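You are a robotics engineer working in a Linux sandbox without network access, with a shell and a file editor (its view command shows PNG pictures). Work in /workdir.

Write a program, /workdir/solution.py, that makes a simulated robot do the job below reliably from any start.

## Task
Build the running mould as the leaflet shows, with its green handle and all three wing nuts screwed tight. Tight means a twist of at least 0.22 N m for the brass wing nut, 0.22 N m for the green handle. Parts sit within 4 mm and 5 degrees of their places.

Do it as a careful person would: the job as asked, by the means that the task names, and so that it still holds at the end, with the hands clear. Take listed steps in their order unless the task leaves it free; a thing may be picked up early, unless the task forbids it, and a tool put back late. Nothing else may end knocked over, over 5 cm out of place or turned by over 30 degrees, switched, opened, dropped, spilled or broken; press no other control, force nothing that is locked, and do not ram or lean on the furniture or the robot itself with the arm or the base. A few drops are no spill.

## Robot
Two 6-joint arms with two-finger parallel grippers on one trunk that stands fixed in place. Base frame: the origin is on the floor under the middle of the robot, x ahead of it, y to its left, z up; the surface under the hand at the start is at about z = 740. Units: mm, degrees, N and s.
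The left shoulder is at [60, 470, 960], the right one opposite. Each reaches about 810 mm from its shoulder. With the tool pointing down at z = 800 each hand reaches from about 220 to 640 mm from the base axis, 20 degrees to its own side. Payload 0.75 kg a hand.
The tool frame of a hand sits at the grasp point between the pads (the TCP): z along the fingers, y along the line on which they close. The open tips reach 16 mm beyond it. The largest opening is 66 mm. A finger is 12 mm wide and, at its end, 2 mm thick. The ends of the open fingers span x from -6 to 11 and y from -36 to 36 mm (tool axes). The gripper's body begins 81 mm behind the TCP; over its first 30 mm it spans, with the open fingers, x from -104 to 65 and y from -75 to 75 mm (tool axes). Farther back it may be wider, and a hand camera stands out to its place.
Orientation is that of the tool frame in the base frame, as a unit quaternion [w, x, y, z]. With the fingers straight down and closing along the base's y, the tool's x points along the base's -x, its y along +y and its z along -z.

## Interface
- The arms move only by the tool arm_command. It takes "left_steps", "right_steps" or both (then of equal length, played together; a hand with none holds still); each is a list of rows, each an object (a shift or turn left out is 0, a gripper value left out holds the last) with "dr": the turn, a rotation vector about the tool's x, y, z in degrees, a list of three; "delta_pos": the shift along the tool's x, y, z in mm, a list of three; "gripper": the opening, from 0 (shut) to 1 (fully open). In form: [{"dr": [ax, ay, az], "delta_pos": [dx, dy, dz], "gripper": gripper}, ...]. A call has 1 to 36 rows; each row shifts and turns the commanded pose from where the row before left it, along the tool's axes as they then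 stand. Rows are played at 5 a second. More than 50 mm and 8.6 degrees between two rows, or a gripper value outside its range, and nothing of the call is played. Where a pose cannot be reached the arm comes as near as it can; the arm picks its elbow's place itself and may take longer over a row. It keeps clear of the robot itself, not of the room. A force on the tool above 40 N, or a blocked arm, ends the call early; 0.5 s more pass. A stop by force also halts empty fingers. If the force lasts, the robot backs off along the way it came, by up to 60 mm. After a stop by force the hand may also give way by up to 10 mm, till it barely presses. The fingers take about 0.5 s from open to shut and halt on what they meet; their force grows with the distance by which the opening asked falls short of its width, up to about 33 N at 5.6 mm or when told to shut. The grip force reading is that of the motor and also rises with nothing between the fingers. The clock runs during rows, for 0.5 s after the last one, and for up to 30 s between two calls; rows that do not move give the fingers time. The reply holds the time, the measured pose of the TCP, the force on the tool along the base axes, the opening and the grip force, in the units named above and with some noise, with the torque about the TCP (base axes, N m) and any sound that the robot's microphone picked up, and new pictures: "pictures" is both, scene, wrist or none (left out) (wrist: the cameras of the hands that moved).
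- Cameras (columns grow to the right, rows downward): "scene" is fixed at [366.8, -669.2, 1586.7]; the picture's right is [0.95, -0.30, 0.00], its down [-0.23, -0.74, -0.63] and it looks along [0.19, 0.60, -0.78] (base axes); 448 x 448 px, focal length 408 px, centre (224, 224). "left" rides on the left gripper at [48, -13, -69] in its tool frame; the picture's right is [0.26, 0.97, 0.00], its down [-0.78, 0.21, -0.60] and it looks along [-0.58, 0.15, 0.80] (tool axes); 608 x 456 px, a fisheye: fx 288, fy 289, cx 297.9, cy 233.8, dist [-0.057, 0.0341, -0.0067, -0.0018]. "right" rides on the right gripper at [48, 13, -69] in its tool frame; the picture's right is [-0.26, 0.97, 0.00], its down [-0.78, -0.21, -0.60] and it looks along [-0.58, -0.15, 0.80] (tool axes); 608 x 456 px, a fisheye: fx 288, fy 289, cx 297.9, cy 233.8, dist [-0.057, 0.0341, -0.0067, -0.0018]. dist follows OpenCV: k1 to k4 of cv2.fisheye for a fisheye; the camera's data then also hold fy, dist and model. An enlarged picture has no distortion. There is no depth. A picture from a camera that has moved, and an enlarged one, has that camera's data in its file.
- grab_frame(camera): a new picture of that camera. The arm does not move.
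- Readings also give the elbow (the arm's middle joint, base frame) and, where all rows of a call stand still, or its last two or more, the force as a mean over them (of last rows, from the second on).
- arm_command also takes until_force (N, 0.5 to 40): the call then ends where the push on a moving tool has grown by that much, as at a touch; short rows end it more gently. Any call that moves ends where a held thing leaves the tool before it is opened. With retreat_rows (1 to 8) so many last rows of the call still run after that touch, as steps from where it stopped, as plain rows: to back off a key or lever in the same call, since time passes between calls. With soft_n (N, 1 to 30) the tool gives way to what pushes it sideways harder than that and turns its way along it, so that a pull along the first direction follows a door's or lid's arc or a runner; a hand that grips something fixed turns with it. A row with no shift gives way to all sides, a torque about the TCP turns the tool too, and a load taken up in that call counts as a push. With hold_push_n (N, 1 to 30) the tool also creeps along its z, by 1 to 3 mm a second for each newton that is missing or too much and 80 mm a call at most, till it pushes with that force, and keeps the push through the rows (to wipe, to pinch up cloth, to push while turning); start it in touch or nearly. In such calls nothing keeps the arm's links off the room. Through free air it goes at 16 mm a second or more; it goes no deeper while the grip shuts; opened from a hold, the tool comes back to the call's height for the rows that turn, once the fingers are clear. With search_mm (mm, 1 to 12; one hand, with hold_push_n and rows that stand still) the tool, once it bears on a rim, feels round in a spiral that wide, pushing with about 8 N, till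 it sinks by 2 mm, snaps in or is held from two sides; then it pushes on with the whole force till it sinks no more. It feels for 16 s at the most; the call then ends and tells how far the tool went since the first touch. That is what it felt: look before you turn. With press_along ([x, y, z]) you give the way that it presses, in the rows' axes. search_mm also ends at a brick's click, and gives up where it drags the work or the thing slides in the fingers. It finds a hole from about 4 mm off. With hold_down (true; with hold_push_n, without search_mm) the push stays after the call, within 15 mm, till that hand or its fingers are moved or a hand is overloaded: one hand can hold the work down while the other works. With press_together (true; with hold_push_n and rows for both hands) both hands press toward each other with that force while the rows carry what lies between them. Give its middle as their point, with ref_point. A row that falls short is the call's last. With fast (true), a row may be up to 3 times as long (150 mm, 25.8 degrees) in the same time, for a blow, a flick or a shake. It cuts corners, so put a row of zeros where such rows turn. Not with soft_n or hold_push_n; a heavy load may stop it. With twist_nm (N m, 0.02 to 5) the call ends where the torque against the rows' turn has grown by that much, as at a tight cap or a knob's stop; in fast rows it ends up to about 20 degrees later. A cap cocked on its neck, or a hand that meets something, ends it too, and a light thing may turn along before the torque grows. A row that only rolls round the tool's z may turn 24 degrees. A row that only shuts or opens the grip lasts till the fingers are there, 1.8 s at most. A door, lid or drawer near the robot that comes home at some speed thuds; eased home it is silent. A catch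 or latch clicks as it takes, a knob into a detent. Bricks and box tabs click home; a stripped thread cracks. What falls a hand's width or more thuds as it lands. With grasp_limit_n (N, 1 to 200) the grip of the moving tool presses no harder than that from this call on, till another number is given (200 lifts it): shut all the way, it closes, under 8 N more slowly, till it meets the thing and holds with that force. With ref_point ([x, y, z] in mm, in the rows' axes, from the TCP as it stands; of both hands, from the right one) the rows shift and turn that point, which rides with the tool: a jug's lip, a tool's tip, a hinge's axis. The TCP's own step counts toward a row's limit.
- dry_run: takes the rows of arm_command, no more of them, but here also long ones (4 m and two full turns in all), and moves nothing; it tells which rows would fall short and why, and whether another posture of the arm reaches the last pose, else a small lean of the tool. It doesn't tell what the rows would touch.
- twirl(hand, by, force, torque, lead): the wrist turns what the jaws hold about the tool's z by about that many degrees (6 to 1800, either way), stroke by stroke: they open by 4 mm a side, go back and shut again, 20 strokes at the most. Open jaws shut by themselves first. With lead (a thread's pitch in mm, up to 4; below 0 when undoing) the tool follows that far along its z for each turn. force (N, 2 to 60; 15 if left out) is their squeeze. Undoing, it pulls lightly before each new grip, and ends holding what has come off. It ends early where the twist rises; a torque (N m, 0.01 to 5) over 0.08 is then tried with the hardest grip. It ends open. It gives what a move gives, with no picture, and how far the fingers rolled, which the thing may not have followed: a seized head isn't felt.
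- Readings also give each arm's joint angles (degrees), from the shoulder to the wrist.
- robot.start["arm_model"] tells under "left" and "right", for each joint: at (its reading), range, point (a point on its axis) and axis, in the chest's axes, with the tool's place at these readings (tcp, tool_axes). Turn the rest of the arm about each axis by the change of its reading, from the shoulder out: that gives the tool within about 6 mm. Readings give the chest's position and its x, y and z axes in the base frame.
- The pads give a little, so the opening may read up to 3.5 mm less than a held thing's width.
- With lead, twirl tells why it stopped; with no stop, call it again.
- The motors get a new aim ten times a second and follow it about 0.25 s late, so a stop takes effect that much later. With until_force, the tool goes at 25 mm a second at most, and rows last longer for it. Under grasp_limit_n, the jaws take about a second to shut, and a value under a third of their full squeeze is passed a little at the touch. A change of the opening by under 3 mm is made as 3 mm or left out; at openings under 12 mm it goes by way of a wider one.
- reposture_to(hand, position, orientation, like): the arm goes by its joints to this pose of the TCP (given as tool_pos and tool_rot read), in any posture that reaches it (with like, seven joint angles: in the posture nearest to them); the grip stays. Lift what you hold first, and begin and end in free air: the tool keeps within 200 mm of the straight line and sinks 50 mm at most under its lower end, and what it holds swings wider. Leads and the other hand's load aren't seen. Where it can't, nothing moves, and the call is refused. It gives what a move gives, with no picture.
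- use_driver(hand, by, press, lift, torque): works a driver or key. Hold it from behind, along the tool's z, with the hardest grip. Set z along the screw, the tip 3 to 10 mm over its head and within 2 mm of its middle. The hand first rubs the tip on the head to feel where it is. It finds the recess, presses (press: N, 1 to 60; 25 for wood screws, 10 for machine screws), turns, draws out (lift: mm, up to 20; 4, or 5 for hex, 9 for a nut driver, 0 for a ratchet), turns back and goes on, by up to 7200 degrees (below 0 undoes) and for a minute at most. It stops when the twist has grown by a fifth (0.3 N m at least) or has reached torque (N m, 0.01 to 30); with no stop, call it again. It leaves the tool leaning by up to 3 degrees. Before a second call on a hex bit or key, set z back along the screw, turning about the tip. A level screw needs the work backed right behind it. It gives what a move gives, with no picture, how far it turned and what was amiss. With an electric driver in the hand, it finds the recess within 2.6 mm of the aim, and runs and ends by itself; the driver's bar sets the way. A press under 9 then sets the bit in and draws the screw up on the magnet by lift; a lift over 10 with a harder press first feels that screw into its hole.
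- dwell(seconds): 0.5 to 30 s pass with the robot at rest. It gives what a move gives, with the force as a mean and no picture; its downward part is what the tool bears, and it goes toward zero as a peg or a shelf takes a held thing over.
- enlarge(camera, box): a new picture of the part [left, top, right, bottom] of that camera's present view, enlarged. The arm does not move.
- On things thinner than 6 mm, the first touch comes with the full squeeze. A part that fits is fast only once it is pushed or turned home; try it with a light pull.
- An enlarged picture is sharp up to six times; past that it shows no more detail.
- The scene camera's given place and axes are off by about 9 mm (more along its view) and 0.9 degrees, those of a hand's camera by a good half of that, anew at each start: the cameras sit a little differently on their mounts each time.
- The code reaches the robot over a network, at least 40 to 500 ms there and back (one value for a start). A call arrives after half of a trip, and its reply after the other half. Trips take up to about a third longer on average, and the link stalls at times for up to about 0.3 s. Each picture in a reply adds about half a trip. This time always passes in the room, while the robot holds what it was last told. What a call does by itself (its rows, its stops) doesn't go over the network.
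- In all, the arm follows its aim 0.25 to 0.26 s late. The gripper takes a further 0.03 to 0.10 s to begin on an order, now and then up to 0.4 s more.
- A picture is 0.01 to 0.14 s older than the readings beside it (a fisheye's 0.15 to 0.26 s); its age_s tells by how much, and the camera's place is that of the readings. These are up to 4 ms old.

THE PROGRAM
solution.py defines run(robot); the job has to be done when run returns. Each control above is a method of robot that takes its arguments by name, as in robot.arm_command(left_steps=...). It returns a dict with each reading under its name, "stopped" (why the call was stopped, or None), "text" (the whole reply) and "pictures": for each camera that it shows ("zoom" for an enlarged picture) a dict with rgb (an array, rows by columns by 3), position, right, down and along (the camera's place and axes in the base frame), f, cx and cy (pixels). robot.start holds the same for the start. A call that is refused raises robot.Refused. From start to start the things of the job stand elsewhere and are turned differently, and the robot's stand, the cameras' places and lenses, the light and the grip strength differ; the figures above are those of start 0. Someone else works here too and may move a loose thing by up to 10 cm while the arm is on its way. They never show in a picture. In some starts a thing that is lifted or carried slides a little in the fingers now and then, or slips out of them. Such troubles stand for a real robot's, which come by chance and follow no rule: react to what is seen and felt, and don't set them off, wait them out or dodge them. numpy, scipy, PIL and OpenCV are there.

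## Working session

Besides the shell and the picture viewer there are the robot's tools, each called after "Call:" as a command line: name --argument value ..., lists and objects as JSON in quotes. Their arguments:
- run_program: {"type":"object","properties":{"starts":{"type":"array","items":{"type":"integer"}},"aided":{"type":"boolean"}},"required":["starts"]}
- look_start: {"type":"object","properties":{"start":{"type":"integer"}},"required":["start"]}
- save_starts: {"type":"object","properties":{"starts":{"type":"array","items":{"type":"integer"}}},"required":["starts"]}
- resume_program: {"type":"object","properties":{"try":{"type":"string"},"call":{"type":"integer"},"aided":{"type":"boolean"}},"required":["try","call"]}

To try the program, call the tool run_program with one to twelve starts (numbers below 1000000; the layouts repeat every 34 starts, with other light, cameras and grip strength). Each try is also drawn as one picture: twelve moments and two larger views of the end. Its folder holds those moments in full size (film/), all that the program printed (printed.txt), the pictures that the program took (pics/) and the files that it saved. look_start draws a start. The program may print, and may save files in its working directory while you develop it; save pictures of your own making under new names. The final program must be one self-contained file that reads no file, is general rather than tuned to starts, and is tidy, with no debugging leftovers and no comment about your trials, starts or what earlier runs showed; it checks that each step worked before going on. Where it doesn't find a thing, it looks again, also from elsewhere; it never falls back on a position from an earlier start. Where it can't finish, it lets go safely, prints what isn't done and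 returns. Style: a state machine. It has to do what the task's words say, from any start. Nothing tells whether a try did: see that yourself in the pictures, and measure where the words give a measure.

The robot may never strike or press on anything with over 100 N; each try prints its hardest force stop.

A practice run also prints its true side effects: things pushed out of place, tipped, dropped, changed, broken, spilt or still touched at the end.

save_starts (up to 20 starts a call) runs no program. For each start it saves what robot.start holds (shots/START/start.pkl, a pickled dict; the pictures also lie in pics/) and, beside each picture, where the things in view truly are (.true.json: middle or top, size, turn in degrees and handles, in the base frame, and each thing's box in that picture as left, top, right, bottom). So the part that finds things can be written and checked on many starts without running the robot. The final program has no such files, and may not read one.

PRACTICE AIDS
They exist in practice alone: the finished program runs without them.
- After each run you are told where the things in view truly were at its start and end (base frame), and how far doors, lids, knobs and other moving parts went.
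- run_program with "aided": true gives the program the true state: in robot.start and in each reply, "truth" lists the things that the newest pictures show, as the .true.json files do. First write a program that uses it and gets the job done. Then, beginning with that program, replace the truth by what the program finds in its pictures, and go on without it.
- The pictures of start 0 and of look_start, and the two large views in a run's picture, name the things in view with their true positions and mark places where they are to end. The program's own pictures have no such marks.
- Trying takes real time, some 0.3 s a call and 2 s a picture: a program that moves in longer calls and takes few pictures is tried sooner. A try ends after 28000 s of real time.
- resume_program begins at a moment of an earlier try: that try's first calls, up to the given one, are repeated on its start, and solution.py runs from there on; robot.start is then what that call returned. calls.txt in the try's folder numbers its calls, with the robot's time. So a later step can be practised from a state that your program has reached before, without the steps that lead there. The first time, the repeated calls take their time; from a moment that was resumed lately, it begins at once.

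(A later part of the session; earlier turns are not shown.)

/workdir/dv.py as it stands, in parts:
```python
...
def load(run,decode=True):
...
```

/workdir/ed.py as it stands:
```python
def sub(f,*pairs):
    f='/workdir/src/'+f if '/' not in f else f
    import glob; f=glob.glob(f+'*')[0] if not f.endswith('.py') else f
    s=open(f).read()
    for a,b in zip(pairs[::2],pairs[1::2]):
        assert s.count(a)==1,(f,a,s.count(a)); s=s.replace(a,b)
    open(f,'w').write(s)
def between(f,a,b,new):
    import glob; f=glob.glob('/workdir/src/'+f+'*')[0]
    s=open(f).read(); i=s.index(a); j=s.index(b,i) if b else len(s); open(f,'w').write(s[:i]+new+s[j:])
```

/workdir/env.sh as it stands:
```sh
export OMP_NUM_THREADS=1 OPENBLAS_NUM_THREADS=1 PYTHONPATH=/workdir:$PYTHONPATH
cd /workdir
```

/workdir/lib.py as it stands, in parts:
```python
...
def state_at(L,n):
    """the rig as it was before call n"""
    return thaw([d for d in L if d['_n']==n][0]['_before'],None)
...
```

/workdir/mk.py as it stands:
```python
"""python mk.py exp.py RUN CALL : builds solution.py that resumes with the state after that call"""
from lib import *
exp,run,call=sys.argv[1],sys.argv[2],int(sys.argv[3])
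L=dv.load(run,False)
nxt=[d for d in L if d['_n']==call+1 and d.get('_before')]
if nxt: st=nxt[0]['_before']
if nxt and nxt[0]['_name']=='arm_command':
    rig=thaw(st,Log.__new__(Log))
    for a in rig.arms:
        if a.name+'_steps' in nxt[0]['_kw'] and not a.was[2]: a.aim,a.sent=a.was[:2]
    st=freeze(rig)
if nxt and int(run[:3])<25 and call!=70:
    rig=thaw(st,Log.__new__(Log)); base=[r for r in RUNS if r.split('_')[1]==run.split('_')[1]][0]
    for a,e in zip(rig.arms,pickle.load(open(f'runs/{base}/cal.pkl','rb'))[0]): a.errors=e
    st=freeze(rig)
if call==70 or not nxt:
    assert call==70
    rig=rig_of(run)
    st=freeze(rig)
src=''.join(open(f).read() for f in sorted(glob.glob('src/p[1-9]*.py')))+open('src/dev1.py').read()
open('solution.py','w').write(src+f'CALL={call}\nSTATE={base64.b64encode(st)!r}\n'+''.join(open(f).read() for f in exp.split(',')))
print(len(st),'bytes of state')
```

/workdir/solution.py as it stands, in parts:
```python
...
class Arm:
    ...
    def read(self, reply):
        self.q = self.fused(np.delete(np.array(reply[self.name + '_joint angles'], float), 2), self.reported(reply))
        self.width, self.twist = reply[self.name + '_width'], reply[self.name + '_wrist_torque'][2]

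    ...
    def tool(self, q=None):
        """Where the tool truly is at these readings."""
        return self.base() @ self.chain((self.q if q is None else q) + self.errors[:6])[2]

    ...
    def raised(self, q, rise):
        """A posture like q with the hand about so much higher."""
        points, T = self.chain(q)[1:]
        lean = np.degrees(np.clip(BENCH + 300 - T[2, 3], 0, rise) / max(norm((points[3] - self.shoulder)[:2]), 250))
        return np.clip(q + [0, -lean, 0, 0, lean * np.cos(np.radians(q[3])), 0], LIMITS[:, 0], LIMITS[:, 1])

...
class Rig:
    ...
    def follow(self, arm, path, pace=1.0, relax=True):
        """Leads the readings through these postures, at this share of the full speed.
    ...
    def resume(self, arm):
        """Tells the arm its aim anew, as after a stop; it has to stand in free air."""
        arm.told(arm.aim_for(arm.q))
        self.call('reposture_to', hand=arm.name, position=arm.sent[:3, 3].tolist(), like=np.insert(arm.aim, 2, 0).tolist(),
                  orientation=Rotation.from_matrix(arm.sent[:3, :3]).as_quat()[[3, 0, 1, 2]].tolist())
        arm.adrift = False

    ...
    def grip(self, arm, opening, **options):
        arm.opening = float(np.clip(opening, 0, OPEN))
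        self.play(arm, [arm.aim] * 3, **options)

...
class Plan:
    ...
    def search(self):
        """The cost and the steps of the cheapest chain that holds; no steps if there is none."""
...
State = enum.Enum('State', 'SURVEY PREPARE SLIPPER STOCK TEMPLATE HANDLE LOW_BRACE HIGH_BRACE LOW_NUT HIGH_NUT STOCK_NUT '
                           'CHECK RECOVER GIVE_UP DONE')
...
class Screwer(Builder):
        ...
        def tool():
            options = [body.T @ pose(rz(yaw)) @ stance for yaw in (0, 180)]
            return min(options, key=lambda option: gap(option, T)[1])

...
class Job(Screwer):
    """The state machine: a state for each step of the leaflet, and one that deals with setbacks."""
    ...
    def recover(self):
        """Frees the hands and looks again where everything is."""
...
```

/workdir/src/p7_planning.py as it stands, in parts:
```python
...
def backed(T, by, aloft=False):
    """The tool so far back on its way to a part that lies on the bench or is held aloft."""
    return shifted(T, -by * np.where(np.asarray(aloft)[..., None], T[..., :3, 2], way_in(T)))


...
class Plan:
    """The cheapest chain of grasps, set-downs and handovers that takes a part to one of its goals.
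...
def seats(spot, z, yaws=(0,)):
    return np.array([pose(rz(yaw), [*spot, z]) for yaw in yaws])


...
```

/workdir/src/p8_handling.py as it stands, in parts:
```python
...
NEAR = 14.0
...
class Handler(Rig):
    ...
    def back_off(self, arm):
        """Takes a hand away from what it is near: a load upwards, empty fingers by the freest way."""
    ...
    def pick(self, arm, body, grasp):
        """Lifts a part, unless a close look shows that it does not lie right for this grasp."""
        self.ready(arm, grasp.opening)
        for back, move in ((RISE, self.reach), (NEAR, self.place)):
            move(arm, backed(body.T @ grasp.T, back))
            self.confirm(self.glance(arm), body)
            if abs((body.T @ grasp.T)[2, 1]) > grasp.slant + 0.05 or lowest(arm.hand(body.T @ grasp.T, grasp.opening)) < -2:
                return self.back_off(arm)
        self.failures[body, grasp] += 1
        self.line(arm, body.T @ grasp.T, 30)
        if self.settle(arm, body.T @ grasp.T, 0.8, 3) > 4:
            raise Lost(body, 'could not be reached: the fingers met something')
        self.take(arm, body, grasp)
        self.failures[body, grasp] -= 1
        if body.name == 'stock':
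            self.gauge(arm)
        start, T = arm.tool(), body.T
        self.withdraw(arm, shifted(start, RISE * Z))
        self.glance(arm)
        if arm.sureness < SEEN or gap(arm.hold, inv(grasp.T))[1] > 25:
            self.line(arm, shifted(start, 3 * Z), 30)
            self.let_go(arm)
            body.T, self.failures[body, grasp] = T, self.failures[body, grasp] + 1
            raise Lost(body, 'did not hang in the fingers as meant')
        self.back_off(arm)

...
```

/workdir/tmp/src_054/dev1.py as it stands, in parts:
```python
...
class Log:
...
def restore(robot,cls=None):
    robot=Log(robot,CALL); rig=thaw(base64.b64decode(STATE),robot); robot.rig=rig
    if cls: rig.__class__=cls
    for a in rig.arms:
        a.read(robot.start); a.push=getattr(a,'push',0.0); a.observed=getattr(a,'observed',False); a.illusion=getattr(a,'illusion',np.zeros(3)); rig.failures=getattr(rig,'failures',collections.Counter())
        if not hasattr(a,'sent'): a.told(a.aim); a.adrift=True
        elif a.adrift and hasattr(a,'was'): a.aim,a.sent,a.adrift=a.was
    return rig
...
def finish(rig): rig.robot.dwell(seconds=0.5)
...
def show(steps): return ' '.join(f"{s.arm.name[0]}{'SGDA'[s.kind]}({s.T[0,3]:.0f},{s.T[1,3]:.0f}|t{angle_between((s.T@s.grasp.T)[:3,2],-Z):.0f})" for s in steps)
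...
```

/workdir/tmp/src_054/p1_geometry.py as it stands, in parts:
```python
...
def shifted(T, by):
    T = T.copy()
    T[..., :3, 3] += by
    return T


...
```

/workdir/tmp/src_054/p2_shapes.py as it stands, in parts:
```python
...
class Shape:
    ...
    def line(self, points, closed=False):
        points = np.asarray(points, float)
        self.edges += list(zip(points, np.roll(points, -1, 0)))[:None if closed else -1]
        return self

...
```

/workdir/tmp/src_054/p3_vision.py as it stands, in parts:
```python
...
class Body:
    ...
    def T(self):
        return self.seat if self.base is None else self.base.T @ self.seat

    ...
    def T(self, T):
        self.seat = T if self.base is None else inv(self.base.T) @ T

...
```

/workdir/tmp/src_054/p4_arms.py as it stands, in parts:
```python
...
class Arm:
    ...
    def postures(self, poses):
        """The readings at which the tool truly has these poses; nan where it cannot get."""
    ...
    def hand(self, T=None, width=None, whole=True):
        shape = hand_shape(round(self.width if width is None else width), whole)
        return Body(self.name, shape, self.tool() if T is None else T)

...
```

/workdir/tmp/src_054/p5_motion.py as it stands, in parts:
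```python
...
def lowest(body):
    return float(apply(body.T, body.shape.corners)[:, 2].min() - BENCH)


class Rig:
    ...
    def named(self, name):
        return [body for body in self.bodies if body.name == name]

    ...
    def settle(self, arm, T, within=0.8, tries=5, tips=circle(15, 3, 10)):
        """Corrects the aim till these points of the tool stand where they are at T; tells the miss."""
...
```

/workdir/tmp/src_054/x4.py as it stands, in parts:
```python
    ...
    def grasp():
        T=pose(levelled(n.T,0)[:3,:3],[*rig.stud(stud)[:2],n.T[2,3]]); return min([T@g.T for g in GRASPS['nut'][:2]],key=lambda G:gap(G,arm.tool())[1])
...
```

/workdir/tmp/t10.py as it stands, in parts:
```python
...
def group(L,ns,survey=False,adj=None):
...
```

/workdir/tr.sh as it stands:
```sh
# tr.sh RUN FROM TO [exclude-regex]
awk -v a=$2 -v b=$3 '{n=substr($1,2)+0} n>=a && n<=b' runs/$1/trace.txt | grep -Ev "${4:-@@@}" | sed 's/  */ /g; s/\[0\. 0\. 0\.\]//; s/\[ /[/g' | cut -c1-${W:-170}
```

```bash
. /workdir/env.sh; cd /workdir; cat > mk2.py <<'E'
"""python mk2.py exp.py RUN:CALL ... : solution.py that resumes from any of these moments (keyed by the clock)"""
from lib import *
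import subprocess,re
table={}
for spec in sys.argv[2:]:
    run,call=spec.split(':'); L=dv.load(run,False); t=[d for d in L if d['_n']<=int(call) and 't' in d][-1]['t']
    subprocess.run([sys.executable,'mk.py',sys.argv[1],run,call],check=True)
    table[t]=(int(call),eval(re.search(r'^STATE=(.*)$',open('solution.py').read(),re.M).group(1)))
src=''.join(open(f).read() for f in sorted(glob.glob('src/p[1-9]*.py')))+open('src/dev1.py').read()
open('solution.py','w').write(src+f'TABLE={table!r}\n'+open(sys.argv[1]).read()); print(list(table))
E
cat > src/e12.py <<'E'
PATIENCE=4
def run(robot):
    global CALL,STATE
    t=min(TABLE,key=lambda t:abs(t-robot.start['t'])); until=State.STOCK
    if abs(t-robot.start['t'])<4:
        CALL,STATE=TABLE[t]; rig=restore(robot,Job)
        if CALL>1000: until=State.CHECK
        else:
            try: rig.recover()
            except Setback as e: print(e)
    else:
        robot=Log(robot,112); start=dict(robot.start); start['pictures']={h:robot.grab_frame(camera=h)['pictures'][h] for h in ('left','right')}
        robot.start=start; rig=Job(robot); robot.rig=rig
        for a in rig.arms:
            rig.resume(a); rig.grip(a,66)
            if a.tool()[2,3]<950: rig.follow(a,[a.raised(a.q,120)],0.3)
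    old=Job.pending
    Job.pending=lambda s: State.DONE if until in s.finished else old(s)
    rig.run(); finish(rig)
E
timeout 300 python mk2.py src/e12.py 054_start56:88 054_start42:1584
```

```text
5773 bytes of state
6330 bytes of state
[197.6, 2540.8]
```

Call:
resume_program --try "054_start56" --call 88 --aided true

```text
start 56: the program ran to its end; ended at 1091 s after 405 calls; force stops 0; side effects: none; picture: runs/055_start56/film.png
truly, at the start (base frame, mm): mould slipper middle [322.0, -175.0, 791.0], turned 95.0 degrees; mould stock middle [585.0, 89.0, 791.0], turned -66.0 degrees; zinc template middle [565.0, 262.0, 789.0], turned -52.0 degrees; red brace middle [406.0, -418.0, 746.0], turned 152.0 degrees; red brace middle [603.0, -84.0, 746.0], turned 51.0 degrees; green handle middle [619.0, -391.0, 757.0], turned 148.0 degrees; brass wing nut middle [531.0, -221.0, 748.0], turned -38.0 degrees; brass wing nut middle [493.0, -301.0, 748.0], turned -149.0 degrees; brass wing nut middle [647.0, -264.0, 748.0], turned 130.0 degrees; template rest middle [566.0, 262.0, 781.0], turned -52.0 degrees
truly, at the end (base frame, mm): mould slipper middle [328.0, -59.0, 791.0], turned -100.0 degrees; mould stock middle [585.0, 89.0, 791.0], turned -66.0 degrees; zinc template middle [565.0, 262.0, 789.0], turned -52.0 degrees; red brace middle [406.0, -418.0, 746.0], turned 152.0 degrees; red brace middle [548.0, -561.0, 746.0], turned -150.0 degrees; green handle middle [619.0, -391.0, 757.0], turned 148.0 degrees; brass wing nut middle [531.0, -221.0, 748.0], turned -38.0 degrees; brass wing nut middle [469.0, -319.0, 749.0], turned -30.0 degrees; brass wing nut middle [647.0, -264.0, 748.0], turned 130.0 degrees
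STOCK: the left arm cannot reach [532.  65. 815.]
STOCK: the left arm cannot reach [533.  65. 829.]
STOCK: the left arm cannot reach [533.  65. 829.]
STOCK: the left arm cannot reach [533.  65. 827.]
Not done: stock, template, handle, low brace, high brace, low nut, high nut, stock nut
```

Call:
resume_program --try "025_start0" --call 112 --aided true

```text
start 0: the program ran to its end; ended at 1351 s after 518 calls; force stops 0; side effects: none; picture: runs/056_start0/film.png
truly, at the start (base frame, mm): mould slipper middle [542.0, 8.0, 791.0], turned -57.0 degrees; mould stock middle [481.0, 213.0, 791.0], turned -78.0 degrees; zinc template middle [455.0, 308.0, 789.0], turned -93.0 degrees; red brace middle [476.0, -281.0, 746.0], turned 84.0 degrees; red brace middle [578.0, -306.0, 746.0], turned 95.0 degrees; green handle middle [621.0, -153.0, 757.0], turned 7.0 degrees; brass wing nut middle [362.0, 53.0, 748.0], turned -103.0 degrees; brass wing nut middle [365.0, -423.0, 748.0], turned -66.0 degrees; brass wing nut middle [673.0, -384.0, 748.0], turned -175.0 degrees; template rest middle [456.0, 308.0, 781.0], turned -93.0 degrees
truly, at the end (base frame, mm): mould slipper middle [334.0, -84.0, 791.0], turned -100.0 degrees; mould stock middle [397.0, -96.0, 791.0], turned -100.0 degrees; zinc template middle [455.0, 308.0, 789.0], turned -93.0 degrees; red brace middle [473.0, -284.0, 746.0], turned 86.0 degrees; red brace middle [578.0, -306.0, 746.0], turned 95.0 degrees; green handle middle [534.0, -522.0, 762.0], turned -90.0 degrees; brass wing nut middle [337.0, 158.0, 749.0], turned 150.0 degrees; brass wing nut middle [365.0, -423.0, 748.0], turned -66.0 degrees; brass wing nut middle [673.0, -384.0, 748.0], turned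 -175.0 degrees; template rest middle [456.0, 308.0, 781.0], turned -93.0 degrees
PREPARE: the nut has slipped out of the fingers
STOCK: the stock is not where it was
```

```bash
. /workdir/env.sh; cd /workdir; bash tr.sh 055_start56 0 2000 "inspect|doubt leaf" | cut -c1-190; echo; bash tr.sh 056_start0 0 2000 "inspect|doubt leaf|feed" | cut -c1-190
```

```text
[158] doubt slipper 0.02 0.73 [41.29 8.27 25.14 -8.03 93.53 -7.75]
[158] == SLIPPER cpu 6 wall 185
[158] slipper rS(340,-183|t16) rA(438,5|t34) lA(438,5|t71) lG(320,-60|t30)
[162] confirm slipper 0.67 [-0.38 0.74 0.02 0.05 0.01 -0.01]
[165] confirm slipper 0.68 [-0.09 0.19 0.06 -0.01 0.04 0.03]
[172] slipper rA(438,5|t34) lA(438,5|t71) lG(320,-60|t30)
[183] taker sees 0.69 [0.66 0.75 -0.02 -0. -0.09 -0.21]
[187] taker sees 0.65 [-0.02 -0.02 0.29 0.02 0. -0.01]
[196] slipper lG(320,-60|t30)
[209] confirm slipper 0.74 [-0.69 0.99 -0.05 -0.05 0.04 -0.2 ]
[209] brace rS(595,-85|t30) rD(420,-560|t30)
[214] confirm brace 0.88 [-0.21 0.02 -0.01 -0.01 0.04 -0.04]
[220] confirm brace 0.86 [0.43 0.18 -0.03 -0.01 0.05 -0.02]
[228] brace rD(540,-560|t30)
[238] confirm brace 0.87 [-0.06 -0.77 -0.02 0.01 -0.02 0.08]
[238] == STOCK cpu 45 wall 351
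[238] stock lS(525,65|t15) lG(327,-60|t15)
[243] confirm stock 0.64 [1.86 -2.38 0.06 0.12 0.11 0.06]
[243] Setback put_on:2757>bring:2133>pick:2018>place:1946>line:956>posture:949 : the left arm cannot reach [532. 65. 815.]
[243] == RECOVER cpu 45 wall 365
[312] == SLIPPER cpu 47 wall 451
[312] == STOCK cpu 65 wall 468
[312] stock lS(525,65|t15) lG(328,-60|t15)
[316] confirm stock 0.66 [2.81 -3.34 0.05 0.06 0.07 0.08]
[316] Setback put_on:2757>bring:2133>pick:2018>place:1946>line:956>posture:949 : the left arm cannot reach [533. 65. 829.]
[316] == RECOVER cpu 65 wall 483
[386] == SLIPPER cpu 67 wall 567
[386] nut rS(489,-309|t52) rD(460,-320|t35)
[390] confirm nut 0.78 [0.98 -0.67 -0.1 -0.72 -3.39 -0.41]
[394] confirm nut 0.68 [0.09 0.12 0.3 -0.14 0.11 -0.08]
[400] nut rD(460,-320|t35)
[410] confirm nut 0.58 [0.56 0.79 -0.05 -1.22 1.46 0.12]
[410] == STOCK cpu 87 wall 619
[410] stock lS(524,66|t15) lG(328,-61|t15)
[415] confirm stock 0.67 [3.21 -3.43 0.03 0.03 0.04 0.1 ]
[415] Setback put_on:2757>bring:2133>pick:2018>place:1946>line:956>posture:949 : the left arm cannot reach [533. 65. 829.]
[415] == RECOVER cpu 87 wall 634
[486] == SLIPPER cpu 89 wall 726
[486] == STOCK cpu 106 wall 743
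[486] stock lS(524,65|t15) lG(328,-60|t15)
[490] confirm stock 0.66 [2.86 -2.87 0.05 0.04 0.06 0.09]
[490] Setback put_on:2757>bring:2133>pick:2018>place:1946>line:956>posture:949 : the left arm cannot reach [533. 65. 827.]
[490] == GIVE_UP cpu 107 wall 757

[119] == SURVEY cpu 1 wall 137
[189] leaf 0.61 slip 0.71 brac 0.84 brac 0.83 temp 0.81 rest 0.74 hand 0.78 nut 0.79 nut 0.77 nut 0.76 ['stock']
[258] leaf 0.61 slip 0.71 brac 0.84 brac 0.83 temp 0.81 rest 0.74 hand 0.78 nut 0.79 nut 0.77 nut 0.76 stoc 0.43 []
[258] == PREPARE cpu 66 wall 411
[258] site? [340. -140.] -80.00 7.84 25.99
[258] site? [340. -80.] -100.00 8.34 16.75
[258] site [340. -80.] -100.00 (72.1614697433301, 19.651950215532512)
[258] nut lS(374,54|t45) lD(340,200|t45)
[262] confirm nut 0.77 [1.3 0.1 -1.21 0.65 0.42 0.12]
[266] confirm nut 0.66 [-0.22 -0.11 0.18 -0.12 -0.31 -0.16]
[270] Lost prepare:2697>make_room:2740>put_aside:2743>bring:2133>pick:2031>withdraw:1952>line:959>follow:937>play:918 : the nut has slipped out of the fingers
[270] == RECOVER cpu 118 wall 490
[350] doubt nut 0.07 0.71 [-11.88 1.55 2.91 -10.03 -27.74 -14.14]
[350] doubt stock 0.35 0.81 [-10.72 -1.78 15.66 5.39 1.24 3.86]
[350] == PREPARE cpu 138 wall 619
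[350] nut rS(363,56|t33) rA(329,-34|t34) lA(329,-34|t99) lD(340,160|t45)
[354] confirm nut 0.77 [-0.38 0.59 0.06 -0.15 -1.43 -0.19]
[357] confirm nut 0.77 [0.37 -0.06 -0.12 0.21 0.13 0.07]
[362] nut rA(329,-34|t34) lA(329,-34|t99) lD(340,160|t45)
[370] taker sees 0.66 [0.58 -1.04 -1.66 0.87 -0.19 0.43]
[374] taker sees 0.70 [0.18 0.08 0.1 0.31 0.43 -0.23]
[380] nut lD(340,160|t45)
[391] confirm nut 0.71 [-0.41 0.02 -0.66 -0.61 0.65 -0.38]
[391] == SLIPPER cpu 141 wall 717
[391] slipper rS(400,-40|t0) rG(340,-80|t0)
[397] confirm slipper 0.63 [0.01 0.46 0. 0.01 -0.05 -0.04]
[401] confirm slipper 0.54 [0.07 0.18 0.05 -0.03 -0.02 -0.08]
[408] slipper rG(340,-80|t0)
[418] confirm slipper 0.65 [-0.99 -0.84 0.01 0.05 -0.06 -0.22]
[418] handle rS(646,-146|t27) rD(540,-520|t52)
[423] confirm handle 0.77 [-0.02 0.43 0. -0.28 1.75 -0.01]
[429] confirm handle 0.82 [0.06 -0.21 -0.13 -0.53 -0.02 0.26]
[437] handle rD(540,-520|t53)
[446] confirm handle 0.89 [-0.57 0.39 0.13 -0.03 0.01 0.98]
[446] == STOCK cpu 167 wall 833
[446] stock rS(519,-17|t5) rA(425,-13|t44) lA(425,-13|t46) lG(347,-82|t30)
[450] confirm stock 0.06 [4.8 -0.5 0.02 0.01 -0. -0.1 ]
[450] Lost put_on:2757>bring:2133>pick:2019>confirm:1875 : the stock is not where it was
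[450] == RECOVER cpu 168 wall 852
[528] track 0.75 1114 [0.03 -0.01 0.1 -0.02]
[528] in place? 0.07 [0.15 0.12 -0.01]
[528] doubt stock 0.13 0.87 [33.89 -7.11 -15.49 -5.3 -1.01 -10.01]
[528] == SLIPPER cpu 176 wall 971
[528] == STOCK cpu 197 wall 992
[528] stock rS(553,-24|t0) rA(425,-13|t44) lA(425,-13|t46) lG(347,-83|t30)
[532] confirm stock 0.87 [-0.02 0.23 0.06 0.03 -0.02 -0.04]
[537] confirm stock 0.87 [-0.05 0.2 0. 0. -0.01 -0.01]
[547] stock rA(425,-13|t44) lA(425,-13|t46) lG(347,-83|t30)
[555] taker sees 0.87 [1.42 1.04 0.65 -0.31 0.1 0.86]
[558] taker sees 0.87 [-0.41 -0.3 0.01 0.01 -0.06 -0.29]
[565] stock lG(347,-83|t30)
[570] track 0.80 141 [0.1 -0.34 -0.06 0. ]
[574] track 0.81 158 [-0.22 0.03 -0.04 -0.01]
[629] track 0.83 458 [0.11 -0.58 0.07 -0.02] stock yaw 0.10
```

```bash
. /workdir/env.sh; cd /workdir; cat > tmp/e.py <<'E'
import sys; sys.path.insert(0,'/workdir')
from ed import *
sub('p8',"""            if abs((body.T @ grasp.T)[2, 1]) > grasp.slant + 0.05 or lowest(arm.hand(body.T @ grasp.T, grasp.opening)) < -2:
                return self.back_off(arm)
        self.failures[body, grasp] += 1
        self.line(arm, body.T @ grasp.T, 30)
        if self.settle(arm, body.T @ grasp.T, 0.8, 3) > 4:""","""            T = body.T @ grasp.T
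            beyond = np.isnan(arm.postures(np.array([T, backed(T, NEAR), shifted(T, 20 * Z)]))).any()
            if beyond or abs(T[2, 1]) > grasp.slant + 0.05 or lowest(arm.hand(T, grasp.opening)) < -2:
                self.failures[body, grasp] += int(beyond)
                return self.back_off(arm)
        self.failures[body, grasp] += 1
        self.line(arm, T, 30)
        if self.settle(arm, T, 0.8, 3) > 4:""",
"""        start, T = arm.tool(), body.T
""","""        start, lie = arm.tool(), body.T
""","body.T, self.failures[body, grasp] = T, self","body.T, self.failures[body, grasp] = lie, self")
E
python tmp/e.py; grep -n "def raised" -A14 src/p4_arms.py; cat > t_a.py <<'E'
from lib import *
L=dv.load('055_start56',False); rig=state_at(L,244); rig.robot=Log.__new__(Log)
b=rig.named('stock')[0]
P=Plan(rig,b,rig.seats(State.STOCK)); print(P.total,show(P.steps),[s.arm.postures(s.T@s.grasp.T) for s in P.steps])
rig=state_at(L,240); b=rig.named('stock')[0]
P=Plan(rig,b,rig.seats(State.STOCK)); print(P.total,show(P.steps),[s.arm.postures(s.T@s.grasp.T) for s in P.steps])
E
timeout 100 python t_a.py; timeout 300 python mk2.py src/e12.py 054_start42:1584
```

```text
137:    def raised(self, q, rise):
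138-        """A posture like q with the hand about so much higher."""
139-        points, T = self.chain(q)[1:]
140-        lean = np.degrees(np.clip(BENCH + 300 - T[2, 3], 0, rise) / max(norm((points[3] - self.shoulder)[:2]), 250))
141-        return np.clip(q + [0, -lean, 0, 0, lean * np.cos(np.radians(q[3])), 0], LIMITS[:, 0], LIMITS[:, 1])
142-
143-    def hand(self, T=None, width=None, whole=True):
144-        shape = hand_shape(round(self.width if width is None else width), whole)
145-        return Body(self.name, shape, self.tool() if T is None else T)
146-
147-    def limbs(self, q=None):
148-        """Points along the arm, each the middle of a ball of radius LIMB."""
149-        points, T = self.chain((self.q if q is None else q) + self.errors[:6])[1:]
150-        return apply(self.base(), np.vstack([np.linspace(points[1], points[2], 7), np.linspace(points[2], points[3], 9)[1:],
151-                                             points[3] + 40 * T[:3, 2]]))
6.373657831351714 lS(527,63|t30) lD(340,224|t30) lD(340,224|t15) lG(327,-60|t15) [array([ 50.14,  63.61,  39.6 , -32.79,  68.06, -98.97]), array([ 51.24,  34.63,  97.49, -21.42,  70.51, -30.46]), array([ 46.89,  26.88, 106.89, -14.32,  55.34, -37.05]), array([  67.52,   55.97,   50.88,  -15.96,   63.09, -119.44])]
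5.6865023374557495 lS(525,65|t15) lG(327,-60|t15) [array([  45.66,   67.95,   26.79,  -16.42,   77.59, -110.45]), array([  67.52,   55.97,   50.88,  -15.96,   63.09, -119.44])]
6333 bytes of state
[2540.8]
```

Call:
resume_program --try "054_start42" --call 1584 --aided true

```text
start 42: the program ran to its end; ended at 3698 s after 634 calls; force stops 0; side effects: none; picture: runs/057_start42/film.png
truly, at the start (base frame, mm): mould slipper middle [429.0, 26.0, 791.0], turned -3.0 degrees; mould stock middle [406.0, 275.0, 791.0], turned -75.0 degrees; zinc template middle [578.0, 372.0, 752.0], turned -74.0 degrees; red brace middle [245.0, -174.0, 746.0], turned 73.0 degrees; red brace middle [425.0, -292.0, 746.0], turned -173.0 degrees; green handle middle [370.0, -456.0, 757.0], turned -171.0 degrees; brass wing nut middle [380.0, -174.0, 748.0], turned 20.0 degrees; brass wing nut middle [226.0, -388.0, 748.0], turned -108.0 degrees; brass wing nut middle [448.0, -368.0, 748.0], turned 110.0 degrees; template rest middle [385.0, 390.0, 781.0], turned -78.0 degrees
truly, at the end (base frame, mm): mould slipper middle [435.0, 85.0, 791.0], turned 79.0 degrees; mould stock middle [371.0, 96.0, 791.0], turned 80.0 degrees; zinc template middle [360.0, 98.0, 777.0], turned 80.0 degrees; red brace middle [376.0, 150.0, 830.0], turned -152.0 degrees; red brace middle [357.0, 43.0, 818.0], turned 132.0 degrees; green handle middle [427.0, 86.0, 834.0], turned 179.0 degrees; brass wing nut middle [455.0, 193.0, 846.0], turned 157.0 degrees; brass wing nut middle [297.0, 109.0, 845.0], turned -48.0 degrees; brass wing nut middle [415.0, -24.0, 834.0], turned 48.0 degrees; template rest middle [385.0, 390.0, 781.0], turned -78.0 degrees
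HIGH_NUT: there is no free way to move the nut
All steps are done.
```

```bash
. /workdir/env.sh; cd /workdir; bash tr.sh 057_start42 0 3000 "inspect|doubt leaf|feed|twist|sight|stroke" | cut -c1-170 | head -70
```

```text
[1584] == HIGH_NUT cpu 2 wall 2373
[1584] nut 
[1584] Stuck screw_on:2767>start_thread:2430>present:2392>bring:2129>slide:2096 : there is no free way to move the nut
[1584] == RECOVER cpu 18 wall 2390
[1663] track 0.73 1459 [0.09 -0.14 0.22 0.06] stock yaw 0.88
[1663] in place? 0.11 [0.96 -0.68 2.94]
[1663] doubt nut 0.54 0.55 [-0.1 0.09 0.01 0.33 0.81 -0.23]
[1663] draw away [42.43 42.43 0. ]
[1668] track 0.80 940 [-0.17 -0.25 -0.16 -0.06] stock yaw 0.88
[1671] track 0.77 950 [0.24 -0.04 0.08 -0.01] stock yaw 0.88
[1683] track 0.80 1259 [-7.28 -4.93 -0.04 0.38] stock yaw 0.88
[1683] == HIGH_NUT cpu 49 wall 2589
[1683] nut lS(301,-23|t2) lG(440,187|t0)
[1687] confirm nut 0.73 [-0.06 -0.24 -0.32 -2.33 -0.42 0.36]
[1690] confirm nut 0.74 [0.05 0.4 -0.11 -0.14 -0.13 -0.15]
[1698] nut lG(440,187|t1)
[1702] track 0.76 655 [-0.66 0.54 0.09 -0.04] stock yaw 0.88
[1706] track 0.74 620 [0.15 0.28 0.07 0.07] stock yaw 0.88
[1726] track 0.72 528 [-0.06 0.02 0. 0.06] stock yaw 0.88
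[1726] thread -0.89 -1.98 -161.69 39.60
[1729] track 0.69 527 [-0.49 1.77 0.68 0.42] stock yaw 0.88
[1729] pull -2.07 1.05 0.68 [0.03 -0.32]
[1732] track 0.72 532 [0.21 -0.12 -0.04 -0.05] stock yaw 0.88
[1736] track 0.74 565 [0.89 0.35 -0.07 0.07] stock yaw 0.88
[1745] track 0.74 559 [0.07 0.25 -0.03 0.01] stock yaw 0.88
[1755] track 0.73 551 [-0.1 0.14 -0.13 -0.04] stock yaw 0.88
[1767] track 0.74 552 [0.24 -0.41 0.01 -1.03] stock yaw 0.88
[1777] track 0.75 552 [0.32 -0.03 -0.1 -0.44] stock yaw 0.88
[1786] track 0.75 549 [-0.06 -0.26 0.09 -0.47] stock yaw 0.88
[1795] track 0.75 553 [-0.05 -0.04 -0.14 -0.11] stock yaw 0.88
[1806] track 0.68 550 [-0.23 1.54 0.04 0.3 ] stock yaw 0.88
[1817] track 0.69 659 [-0.09 -0.05 -0.07 -0.02] stock yaw 0.88
[1827] pressing [0.02 -0.11 0.16] 36.34
[1829] track 0.78 565 [0.1 0.44 0. 0.04] stock yaw 0.88
[1832] track 0.72 592 [0.26 0.12 0.05 -0.03] stock yaw 0.88
[1846] walked [0.52 -1.84]
[1849] track 0.71 589 [-0.11 -0.06 0.01 -0.48] stock yaw 0.88
[1852] == STOCK_NUT cpu 56 wall 2993
[1852] nut 
[1852] slide nut right [73.91 30.61 0. ] 31.44 False
[1857] confirm nut 0.68 [-0.81 -0.14 -0.46 -0.07 2.68 0.87]
[1862] slid [0.48 1.38 0.31]
[1870] nut rS(286,-364|t8) rA(413,-51|t36) lA(413,-51|t101) lD(540,280|t45) lD(540,280|t0) lG(294,94|t0)
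[1874] confirm nut 0.74 [-0.16 -0.41 0.6 5.37 0.84 0.12]
[1878] confirm nut 0.68 [0.06 0.27 -0.69 3.09 1.34 -0.67]
[1884] nut rA(413,-51|t34) lA(413,-51|t101) lD(540,280|t45) lD(540,280|t0) lG(294,94|t0)
[1892] taker sees 0.80 [1.03 -0.36 -1.99 1.31 3.76 0.9 ]
[1895] taker sees 0.79 [0.09 0.17 0.69 0.6 1.45 -0.23]
[1901] nut lD(540,280|t45) lD(540,280|t0) lG(294,94|t0)
[1911] confirm nut 0.86 [0.72 0.13 -0.25 -0.34 0.38 -0.08]
[1911] nut lS(541,280|t1) lG(294,94|t0)
[1915] confirm nut 0.82 [-0.42 1.28 -0.37 0.55 -0.59 0.18]
[1918] confirm nut 0.80 [0.28 0.13 0.02 -0.1 -0.41 -0.16]
[1925] nut lG(294,94|t1)
[1928] track 0.83 529 [-0.23 0.1 -0.14 0.13] stock yaw 0.88
[1931] track 0.80 462 [-0.21 0.21 -0.22 -0.03] stock yaw 0.88
[1940] track 0.80 452 [-0.27 -0.04 -0.16 -0.08] stock yaw 0.88
[1940] nut lG(294,95|t15)
[1943] track 0.81 495 [-0.1 0.16 -0.14 -0.03] stock yaw 0.88
[1954] confirm nut 0.77 [-0.09 0.13 0.28 0.24 -0.15 -0.11]
[1954] nut lS(331,120|t0) lG(294,95|t0)
[1958] confirm nut 0.81 [0.17 -0.08 -0.13 -0.19 -0.21 0. ]
[1961] confirm nut 0.74 [-0.04 0.05 0.25 0.03 -0.01 -0. ]
[1966] nut lG(294,95|t0)
[1969] track 0.84 508 [0.12 0.12 -0.1 0.03] stock yaw 0.88
[1974] track 0.79 459 [-0.26 -0.41 -0.09 -0.06] stock yaw 0.88
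[1983] track 0.80 459 [-0.2 -0.03 -0.06 -0.09] stock yaw 0.88
[1983] nut lG(295,95|t9)
[1986] track 0.82 424 [0.04 0.04 -0.08 0.01] stock yaw 0.88
[1996] confirm nut 0.79 [0.61 0.86 -0.01 -0.06 -0.51 -0.02]
```

```bash
. /workdir/env.sh; cd /workdir; sed -n 1,25p src/p1_geometry.py; sed -n 75,204p src/p3_vision.py; sed -n 60,136p src/p4_arms.py; python -c "import pyflakes" 
```

```text
"""Builds the running mould of the leaflet with two soft arms and their hand cameras.

The program calibrates both arms on the bench's texture, finds the parts by fitting their
shapes to the pictures, and then runs a state machine with one state for each step of the job.
Lengths are in mm and angles in degrees; poses are 4 x 4 matrices in the base frame.
"""
import collections
import copy
import enum
import functools
import itertools

import cv2
import numpy as np
from scipy import ndimage
from scipy.linalg import block_diag
from scipy.spatial import ConvexHull
from scipy.spatial.transform import Rotation

BENCH = 740.0
X, Y, Z = np.eye(3)


# ---------------------------------------------------------------- geometry

            inside &= norm(pixels - self.middle) < IMAGE_CIRCLE - margin
        return inside

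    def sees(self, points, bodies=()):
        """Which points lie in the picture with none of these bodies or the robot before them."""
        seen = self.shows(self.project(points))
        for body, grow in [(b, -0.2) for b in bodies] + [(b, 0.8) for b in self.blinds]:
            towards = body.centre - self.centre
            along = np.clip((points - self.centre) @ towards / norm(points - self.centre) ** 2, 0, 1)
            near = seen & (norm((points - self.centre) * along[:, None] - towards) < body.shape.radius + 2)
            if near.any():
                back = inv(body.T)
                seen[near] = ~body.shape.hides(apply(back, self.centre), apply(back, points[near]), grow)
        return seen

    def smooth(self):
        if 'smooth' not in self.cache:
            self.cache['smooth'] = cv2.GaussianBlur(np.sqrt(self.rgb.astype(np.float32) + 8), (0, 0), 0.7)
        return self.cache['smooth']


IMAGE_CIRCLE = 292
CAMERA = Shape().block(*[(-10, 10)] * 3).done()


def sample(image, pixels):
    """The image between its pixels; pixels has two leading axes."""
    return cv2.remap(image, pixels.astype(np.float32), None, cv2.INTER_LINEAR, borderMode=cv2.BORDER_REPLICATE)


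def edge_points(view, body, bodies, spacing):
    """Points so many pixels apart on the body's visible edges: their edge, share along it and place."""
    edges = body.shape.contours(apply(inv(body.T), view.centre))
    whole = np.flatnonzero(np.isfinite(edges).all((1, 2)))
    ends = apply(body.T, edges[whole])
    lengths = norm(np.diff(unit(ends - view.centre), axis=1))[:, 0] * view.focal[0]
    run = np.concatenate([[0], np.cumsum(lengths)])
    at = np.arange(spacing / 2, run[-1], spacing)
    index = np.searchsorted(run, at) - 1
    share = (at - run[index]) / lengths[index]
    points = ends[index, 0] + share[:, None] * (ends[index, 1] - ends[index, 0])
    seen = view.sees(points, bodies)
    return whole[index[seen]], share[seen], edges[whole[index[seen]]]


class Edges:
    """The steps of colour that a picture shows across a body's edges, up to reach pixels off."""

    def __init__(self, view, body, bodies, reach, spacing=5.0):
        self.view, self.body = view, body
        self.index, self.share, ends = edge_points(view, body, bodies, spacing)
        self.points = ends[:, 0] + self.share[:, None] * (ends[:, 1] - ends[:, 0])
        if not len(ends):
            return
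        self.pixels = view.project(apply(body.T, self.points))
        along = unit(view.project(apply(body.T, self.points + 0.1 * unit(ends[:, 1] - ends[:, 0]))) - self.pixels)
        self.across = along[:, ::-1] * [1, -1]
        offsets = np.arange(-reach - 2, reach + 3)
        line = self.pixels[:, None] + self.across[:, None] * offsets[:, None]
        profile = sum(sample(view.smooth(), line + k * along[:, None]) for k in (-1.5, 0, 1.5)) / 3
        step = norm(profile[:, 2:] - profile[:, :-2])
        left, mid, right = step[:, :-2], step[:, 1:-1], step[:, 2:]
        peak = (mid >= left) & (mid > right) & view.shows(line[:, 2:-2])
        strength = np.where(peak, np.clip((mid - 0.22) / 0.6, 0, 1), 0)
        place = offsets[2:-2] + 0.5 * (right - left) / np.maximum(2 * mid - left - right, 1e-6)
        best = np.argsort(-np.where(peak, mid, 0), 1)[:, :4]
        self.strength = np.take_along_axis(strength, best, 1)
        self.offset = np.take_along_axis(np.where(peak, place, 0), best, 1)

    def misses(self, width):
        """For each point: how far it lies from its likeliest step, and that step's weight."""
        moved = ((self.view.project(apply(self.body.T, self.points)) - self.pixels) * self.across).sum(1)
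        miss = moved[:, None] - self.offset
        weight = self.strength / (1 + (miss / width) ** 2) ** 2
        best = weight.argmax(1)[:, None]
        return np.take_along_axis(miss, best, 1)[:, 0], np.take_along_axis(weight, best, 1)[:, 0]

    def slopes(self):
        """The points in the room, and how their misses grow as they move along its axes."""
        points = apply(self.body.T, self.points)
        pixels = self.view.project(points + 0.01 * np.vstack([np.zeros(3), np.eye(3)])[:, None])
        return points, ((pixels[1:] - pixels[0]) * self.across).sum(-1).T / 0.01


def nudge(thing, step):
    thing.T = shifted(turned(thing.T, rmat(step[3:]), thing.centre), step[:3])


def slack(shifts, turns, axes=np.eye(3), pivot=np.zeros(3)):
    """The weight of a guess that may be off by so much along and about these axes, at a pivot so far from its middle."""
    carry = np.eye(6)
    carry[:3, 3:] = np.radians(np.cross(np.eye(3), pivot)).T
    return carry.T @ block_diag(*(axes @ np.diag(np.ones(3) / np.square(off)) @ axes.T for off in (shifts, turns))) @ carry


def fit(views, loose, fixed=(), reaches=(8, 4, 2), spacing=5.0):
    """Moves bodies till their edges lie on those in the pictures; loose maps each, and any view that may move, to its slack.

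    Returns for each body the share of its edge points that found an edge, and their number.
    """
    things = sorted(loose, key=lambda thing: thing.base is None)
    bodies, seats = [thing for thing in things if thing not in views], [thing.seat for thing in things]
    slot = {thing: slice(6 * i, 6 * i + 6) for i, thing in enumerate(things)}
    prior = block_diag(*(loose[thing] for thing in things))
    for reach in reaches:
        found = [Edges(view, body, bodies + list(fixed), reach, spacing) for view in views for body in bodies]
        found = [edges for edges in found if len(edges.points)]
        for width in (0.7 * reach, 0.45 * reach, 0.35 * reach):
            guesses = [thing.at(thing.T @ inv(thing.seat) @ seat) for thing, seat in zip(things, seats)]
            drift = np.concatenate([np.r_[t.centre - g.centre, rvec(t.T[:3, :3] @ g.T[:3, :3].T)] for t, g in zip(things, guesses)])
            H, g = prior, prior @ drift
            for edges in found:
                miss, weight = edges.misses(width)
                points, slopes = edges.slopes()
                J = np.zeros((len(miss), len(prior)))
                for thing, way in ((edges.body, 1), (edges.body.base, 1), (edges.view, -1)):
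                    if thing in slot:
                        J[:, slot[thing]] = way * np.hstack([slopes, np.radians(np.cross(points - thing.centre, slopes))])
                weight = weight / (0.7 + 0.3 * reach) ** 2
                H, g = H + J.T @ (J * weight[:, None]), g + J.T @ (weight * miss)
            step = -np.linalg.solve(H, g)
            for thing in things:
                nudge(thing, step[slot[thing]])
    result = {}
    for body in bodies:
        weights = np.concatenate([edges.misses(1.5)[1] for edges in found if edges.body is body] + [[]])
        result[body] = float(weights.sum() / max(len(weights), 1)), len(weights)
    return result


        axes, points, T = self.chain(q)
        weights = [(0.81, points[2], 2), (1.09, points[3], 3), (0.95, apply(T, [-27, 0, -80]), 6),
                   (-self.push / 9.81, apply(T, TIP * Z), 6)]
        if self.load:
            weights.append((MASSES[self.load.name], apply(T @ self.hold, self.load.shape.centre), 6))
        sag = SOFTNESS * sum(mass * (np.cross(place - points, 9.81e-3 * Z) * axes).sum(1) * (np.arange(6) < joints)
                             for mass, place, joints in weights)
        return q + sag + way * (FRICTION + LOAD_FRICTION * np.abs(sag))

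    def told(self, aim):
        self.aim, self.sent = aim, self.chain(aim)[2]

    def row(self, aim):
        """The row that takes the arm's aim there; what the robot rounds off is made up in the next."""
        step = inv(self.sent) @ self.chain(aim)[2]
        moving = np.r_[[(aim != self.aim)[:5].any()] * 5, (aim != self.aim).any()]
        shift, turn = np.split(np.r_[step[:3, 3].round(1), rvec(step).round(2)] * moving, 2)
        self.aim, self.sent = aim, self.sent @ pose(rmat(turn), shift)
        return dict(delta_pos=shift.tolist(), dr=turn.tolist(), gripper=self.opening / OPEN)

    def carry(self, body, hold):
        """Takes a body to sit in the fingers at this pose in the tool frame."""
        self.load, self.hold, self.grasp, body.T = body, hold, self.grasp.at(inv(hold)), self.tool() @ hold

    def base(self):
        tilt = rmat([*self.errors[9:11], 0])
        return pose(tilt, self.shoulder + self.errors[6:9] - tilt @ self.shoulder)

    def tool(self, q=None):
        """Where the tool truly is at these readings."""
        return self.base() @ self.chain((self.q if q is None else q) + self.errors[:6])[2]

    def eye(self):
        """The camera's true pose in the tool frame."""
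        return pose(rmat(self.errors[14:]), self.errors[11:14]) @ self.mount

    def camera(self, q=None):
        return self.tool(q) @ self.eye()

    def postures(self, poses):
        """The readings at which the tool truly has these poses; nan where it cannot get."""
        poses = inv(self.base()) @ poses
        wrist = poses[..., :3, 3] - HAND * poses[..., :3, 2] - self.shoulder
        waist, out, upper = np.arctan2(wrist[..., 1], wrist[..., 0]), norm(wrist[..., :2]), norm(UPPER_ARM)
        cosine = (norm(wrist) ** 2 - upper ** 2 - FOREARM ** 2) / (2 * upper * FOREARM)
        bend = np.arccos(np.where((np.abs(cosine) <= 1) & (out > OUTREACH), cosine, np.nan))
        lean = np.arctan2(out, wrist[..., 2]) - np.arctan2(FOREARM * np.sin(bend), upper + FOREARM * np.cos(bend))
        cw, sw, cp, sp = np.cos(waist), np.sin(waist), np.cos(lean + bend), np.sin(lean + bend)
        forearm = np.stack([cw * cp, sw * cp, -sp, -sw, cw, 0 * cw, cw * sp, sw * sp, cp], -1).reshape(cw.shape + (3, 3))
        M, kink = forearm @ poses[..., :3, :3], np.arctan2(UPPER_ARM[0], UPPER_ARM[2])
        q = np.stack([self.side * waist, lean - kink, bend + kink, self.side * np.arctan2(M[..., 1, 2], M[..., 0, 2]),
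                      np.arccos(np.clip(M[..., 2, 2], -1, 1)), self.side * np.arctan2(M[..., 2, 1], -M[..., 2, 0])], -1)
        q = (np.degrees(q) - self.errors[:6] + 180) % 360 - 180
        return np.where(((q > LIMITS[:, 0]) & (q < LIMITS[:, 1])).all(-1)[..., None], q, np.nan)

    def spared(self, goal):
        """A posture with the tool at the goal's place that spares the shoulder a small move, in which it would jerk."""
        stuck = self.q[1] - goal[1]
        if abs(stuck) > 0.5:
            return goal
        axes, points, T = self.chain(goal)
        J = np.vstack([np.radians(np.cross(axes, T[:3, 3] - points)).T, 1.2 * axes.T])
        return goal + np.insert(np.linalg.lstsq(np.delete(J, 1, 1), -stuck * J[:, 1], rcond=None)[0], 1, stuck)

    def effort(self, a, b):
        """How many rows at full speed lie between two postures."""
        poses = [self.chain(q)[2] for q in np.linspace(a, b, 4)]
        return 3 * max(max(np.array(gap(A, B)) / [43, 7.4]) for A, B in zip(poses, poses[1:]))

    def bridge(self, a, b):
        """The aims that lead from aim a to aim b in steps that a row can take."""
        if (a[:5] == b[:5]).all():
            short = abs(a[5] - b[5]) < 23
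        else:
            short = (np.array(gap(self.chain(a)[2], self.chain(b)[2])) < [49, 8.4]).all() and np.abs(a - b).max() < 25
        return [b] if short else self.bridge(a, (a + b) / 2) + self.bridge((a + b) / 2, b)
Traceback (most recent call last):
  File "<string>", line 1, in <module>
    import pyflakes
ModuleNotFoundError: No module named 'pyflakes'
```

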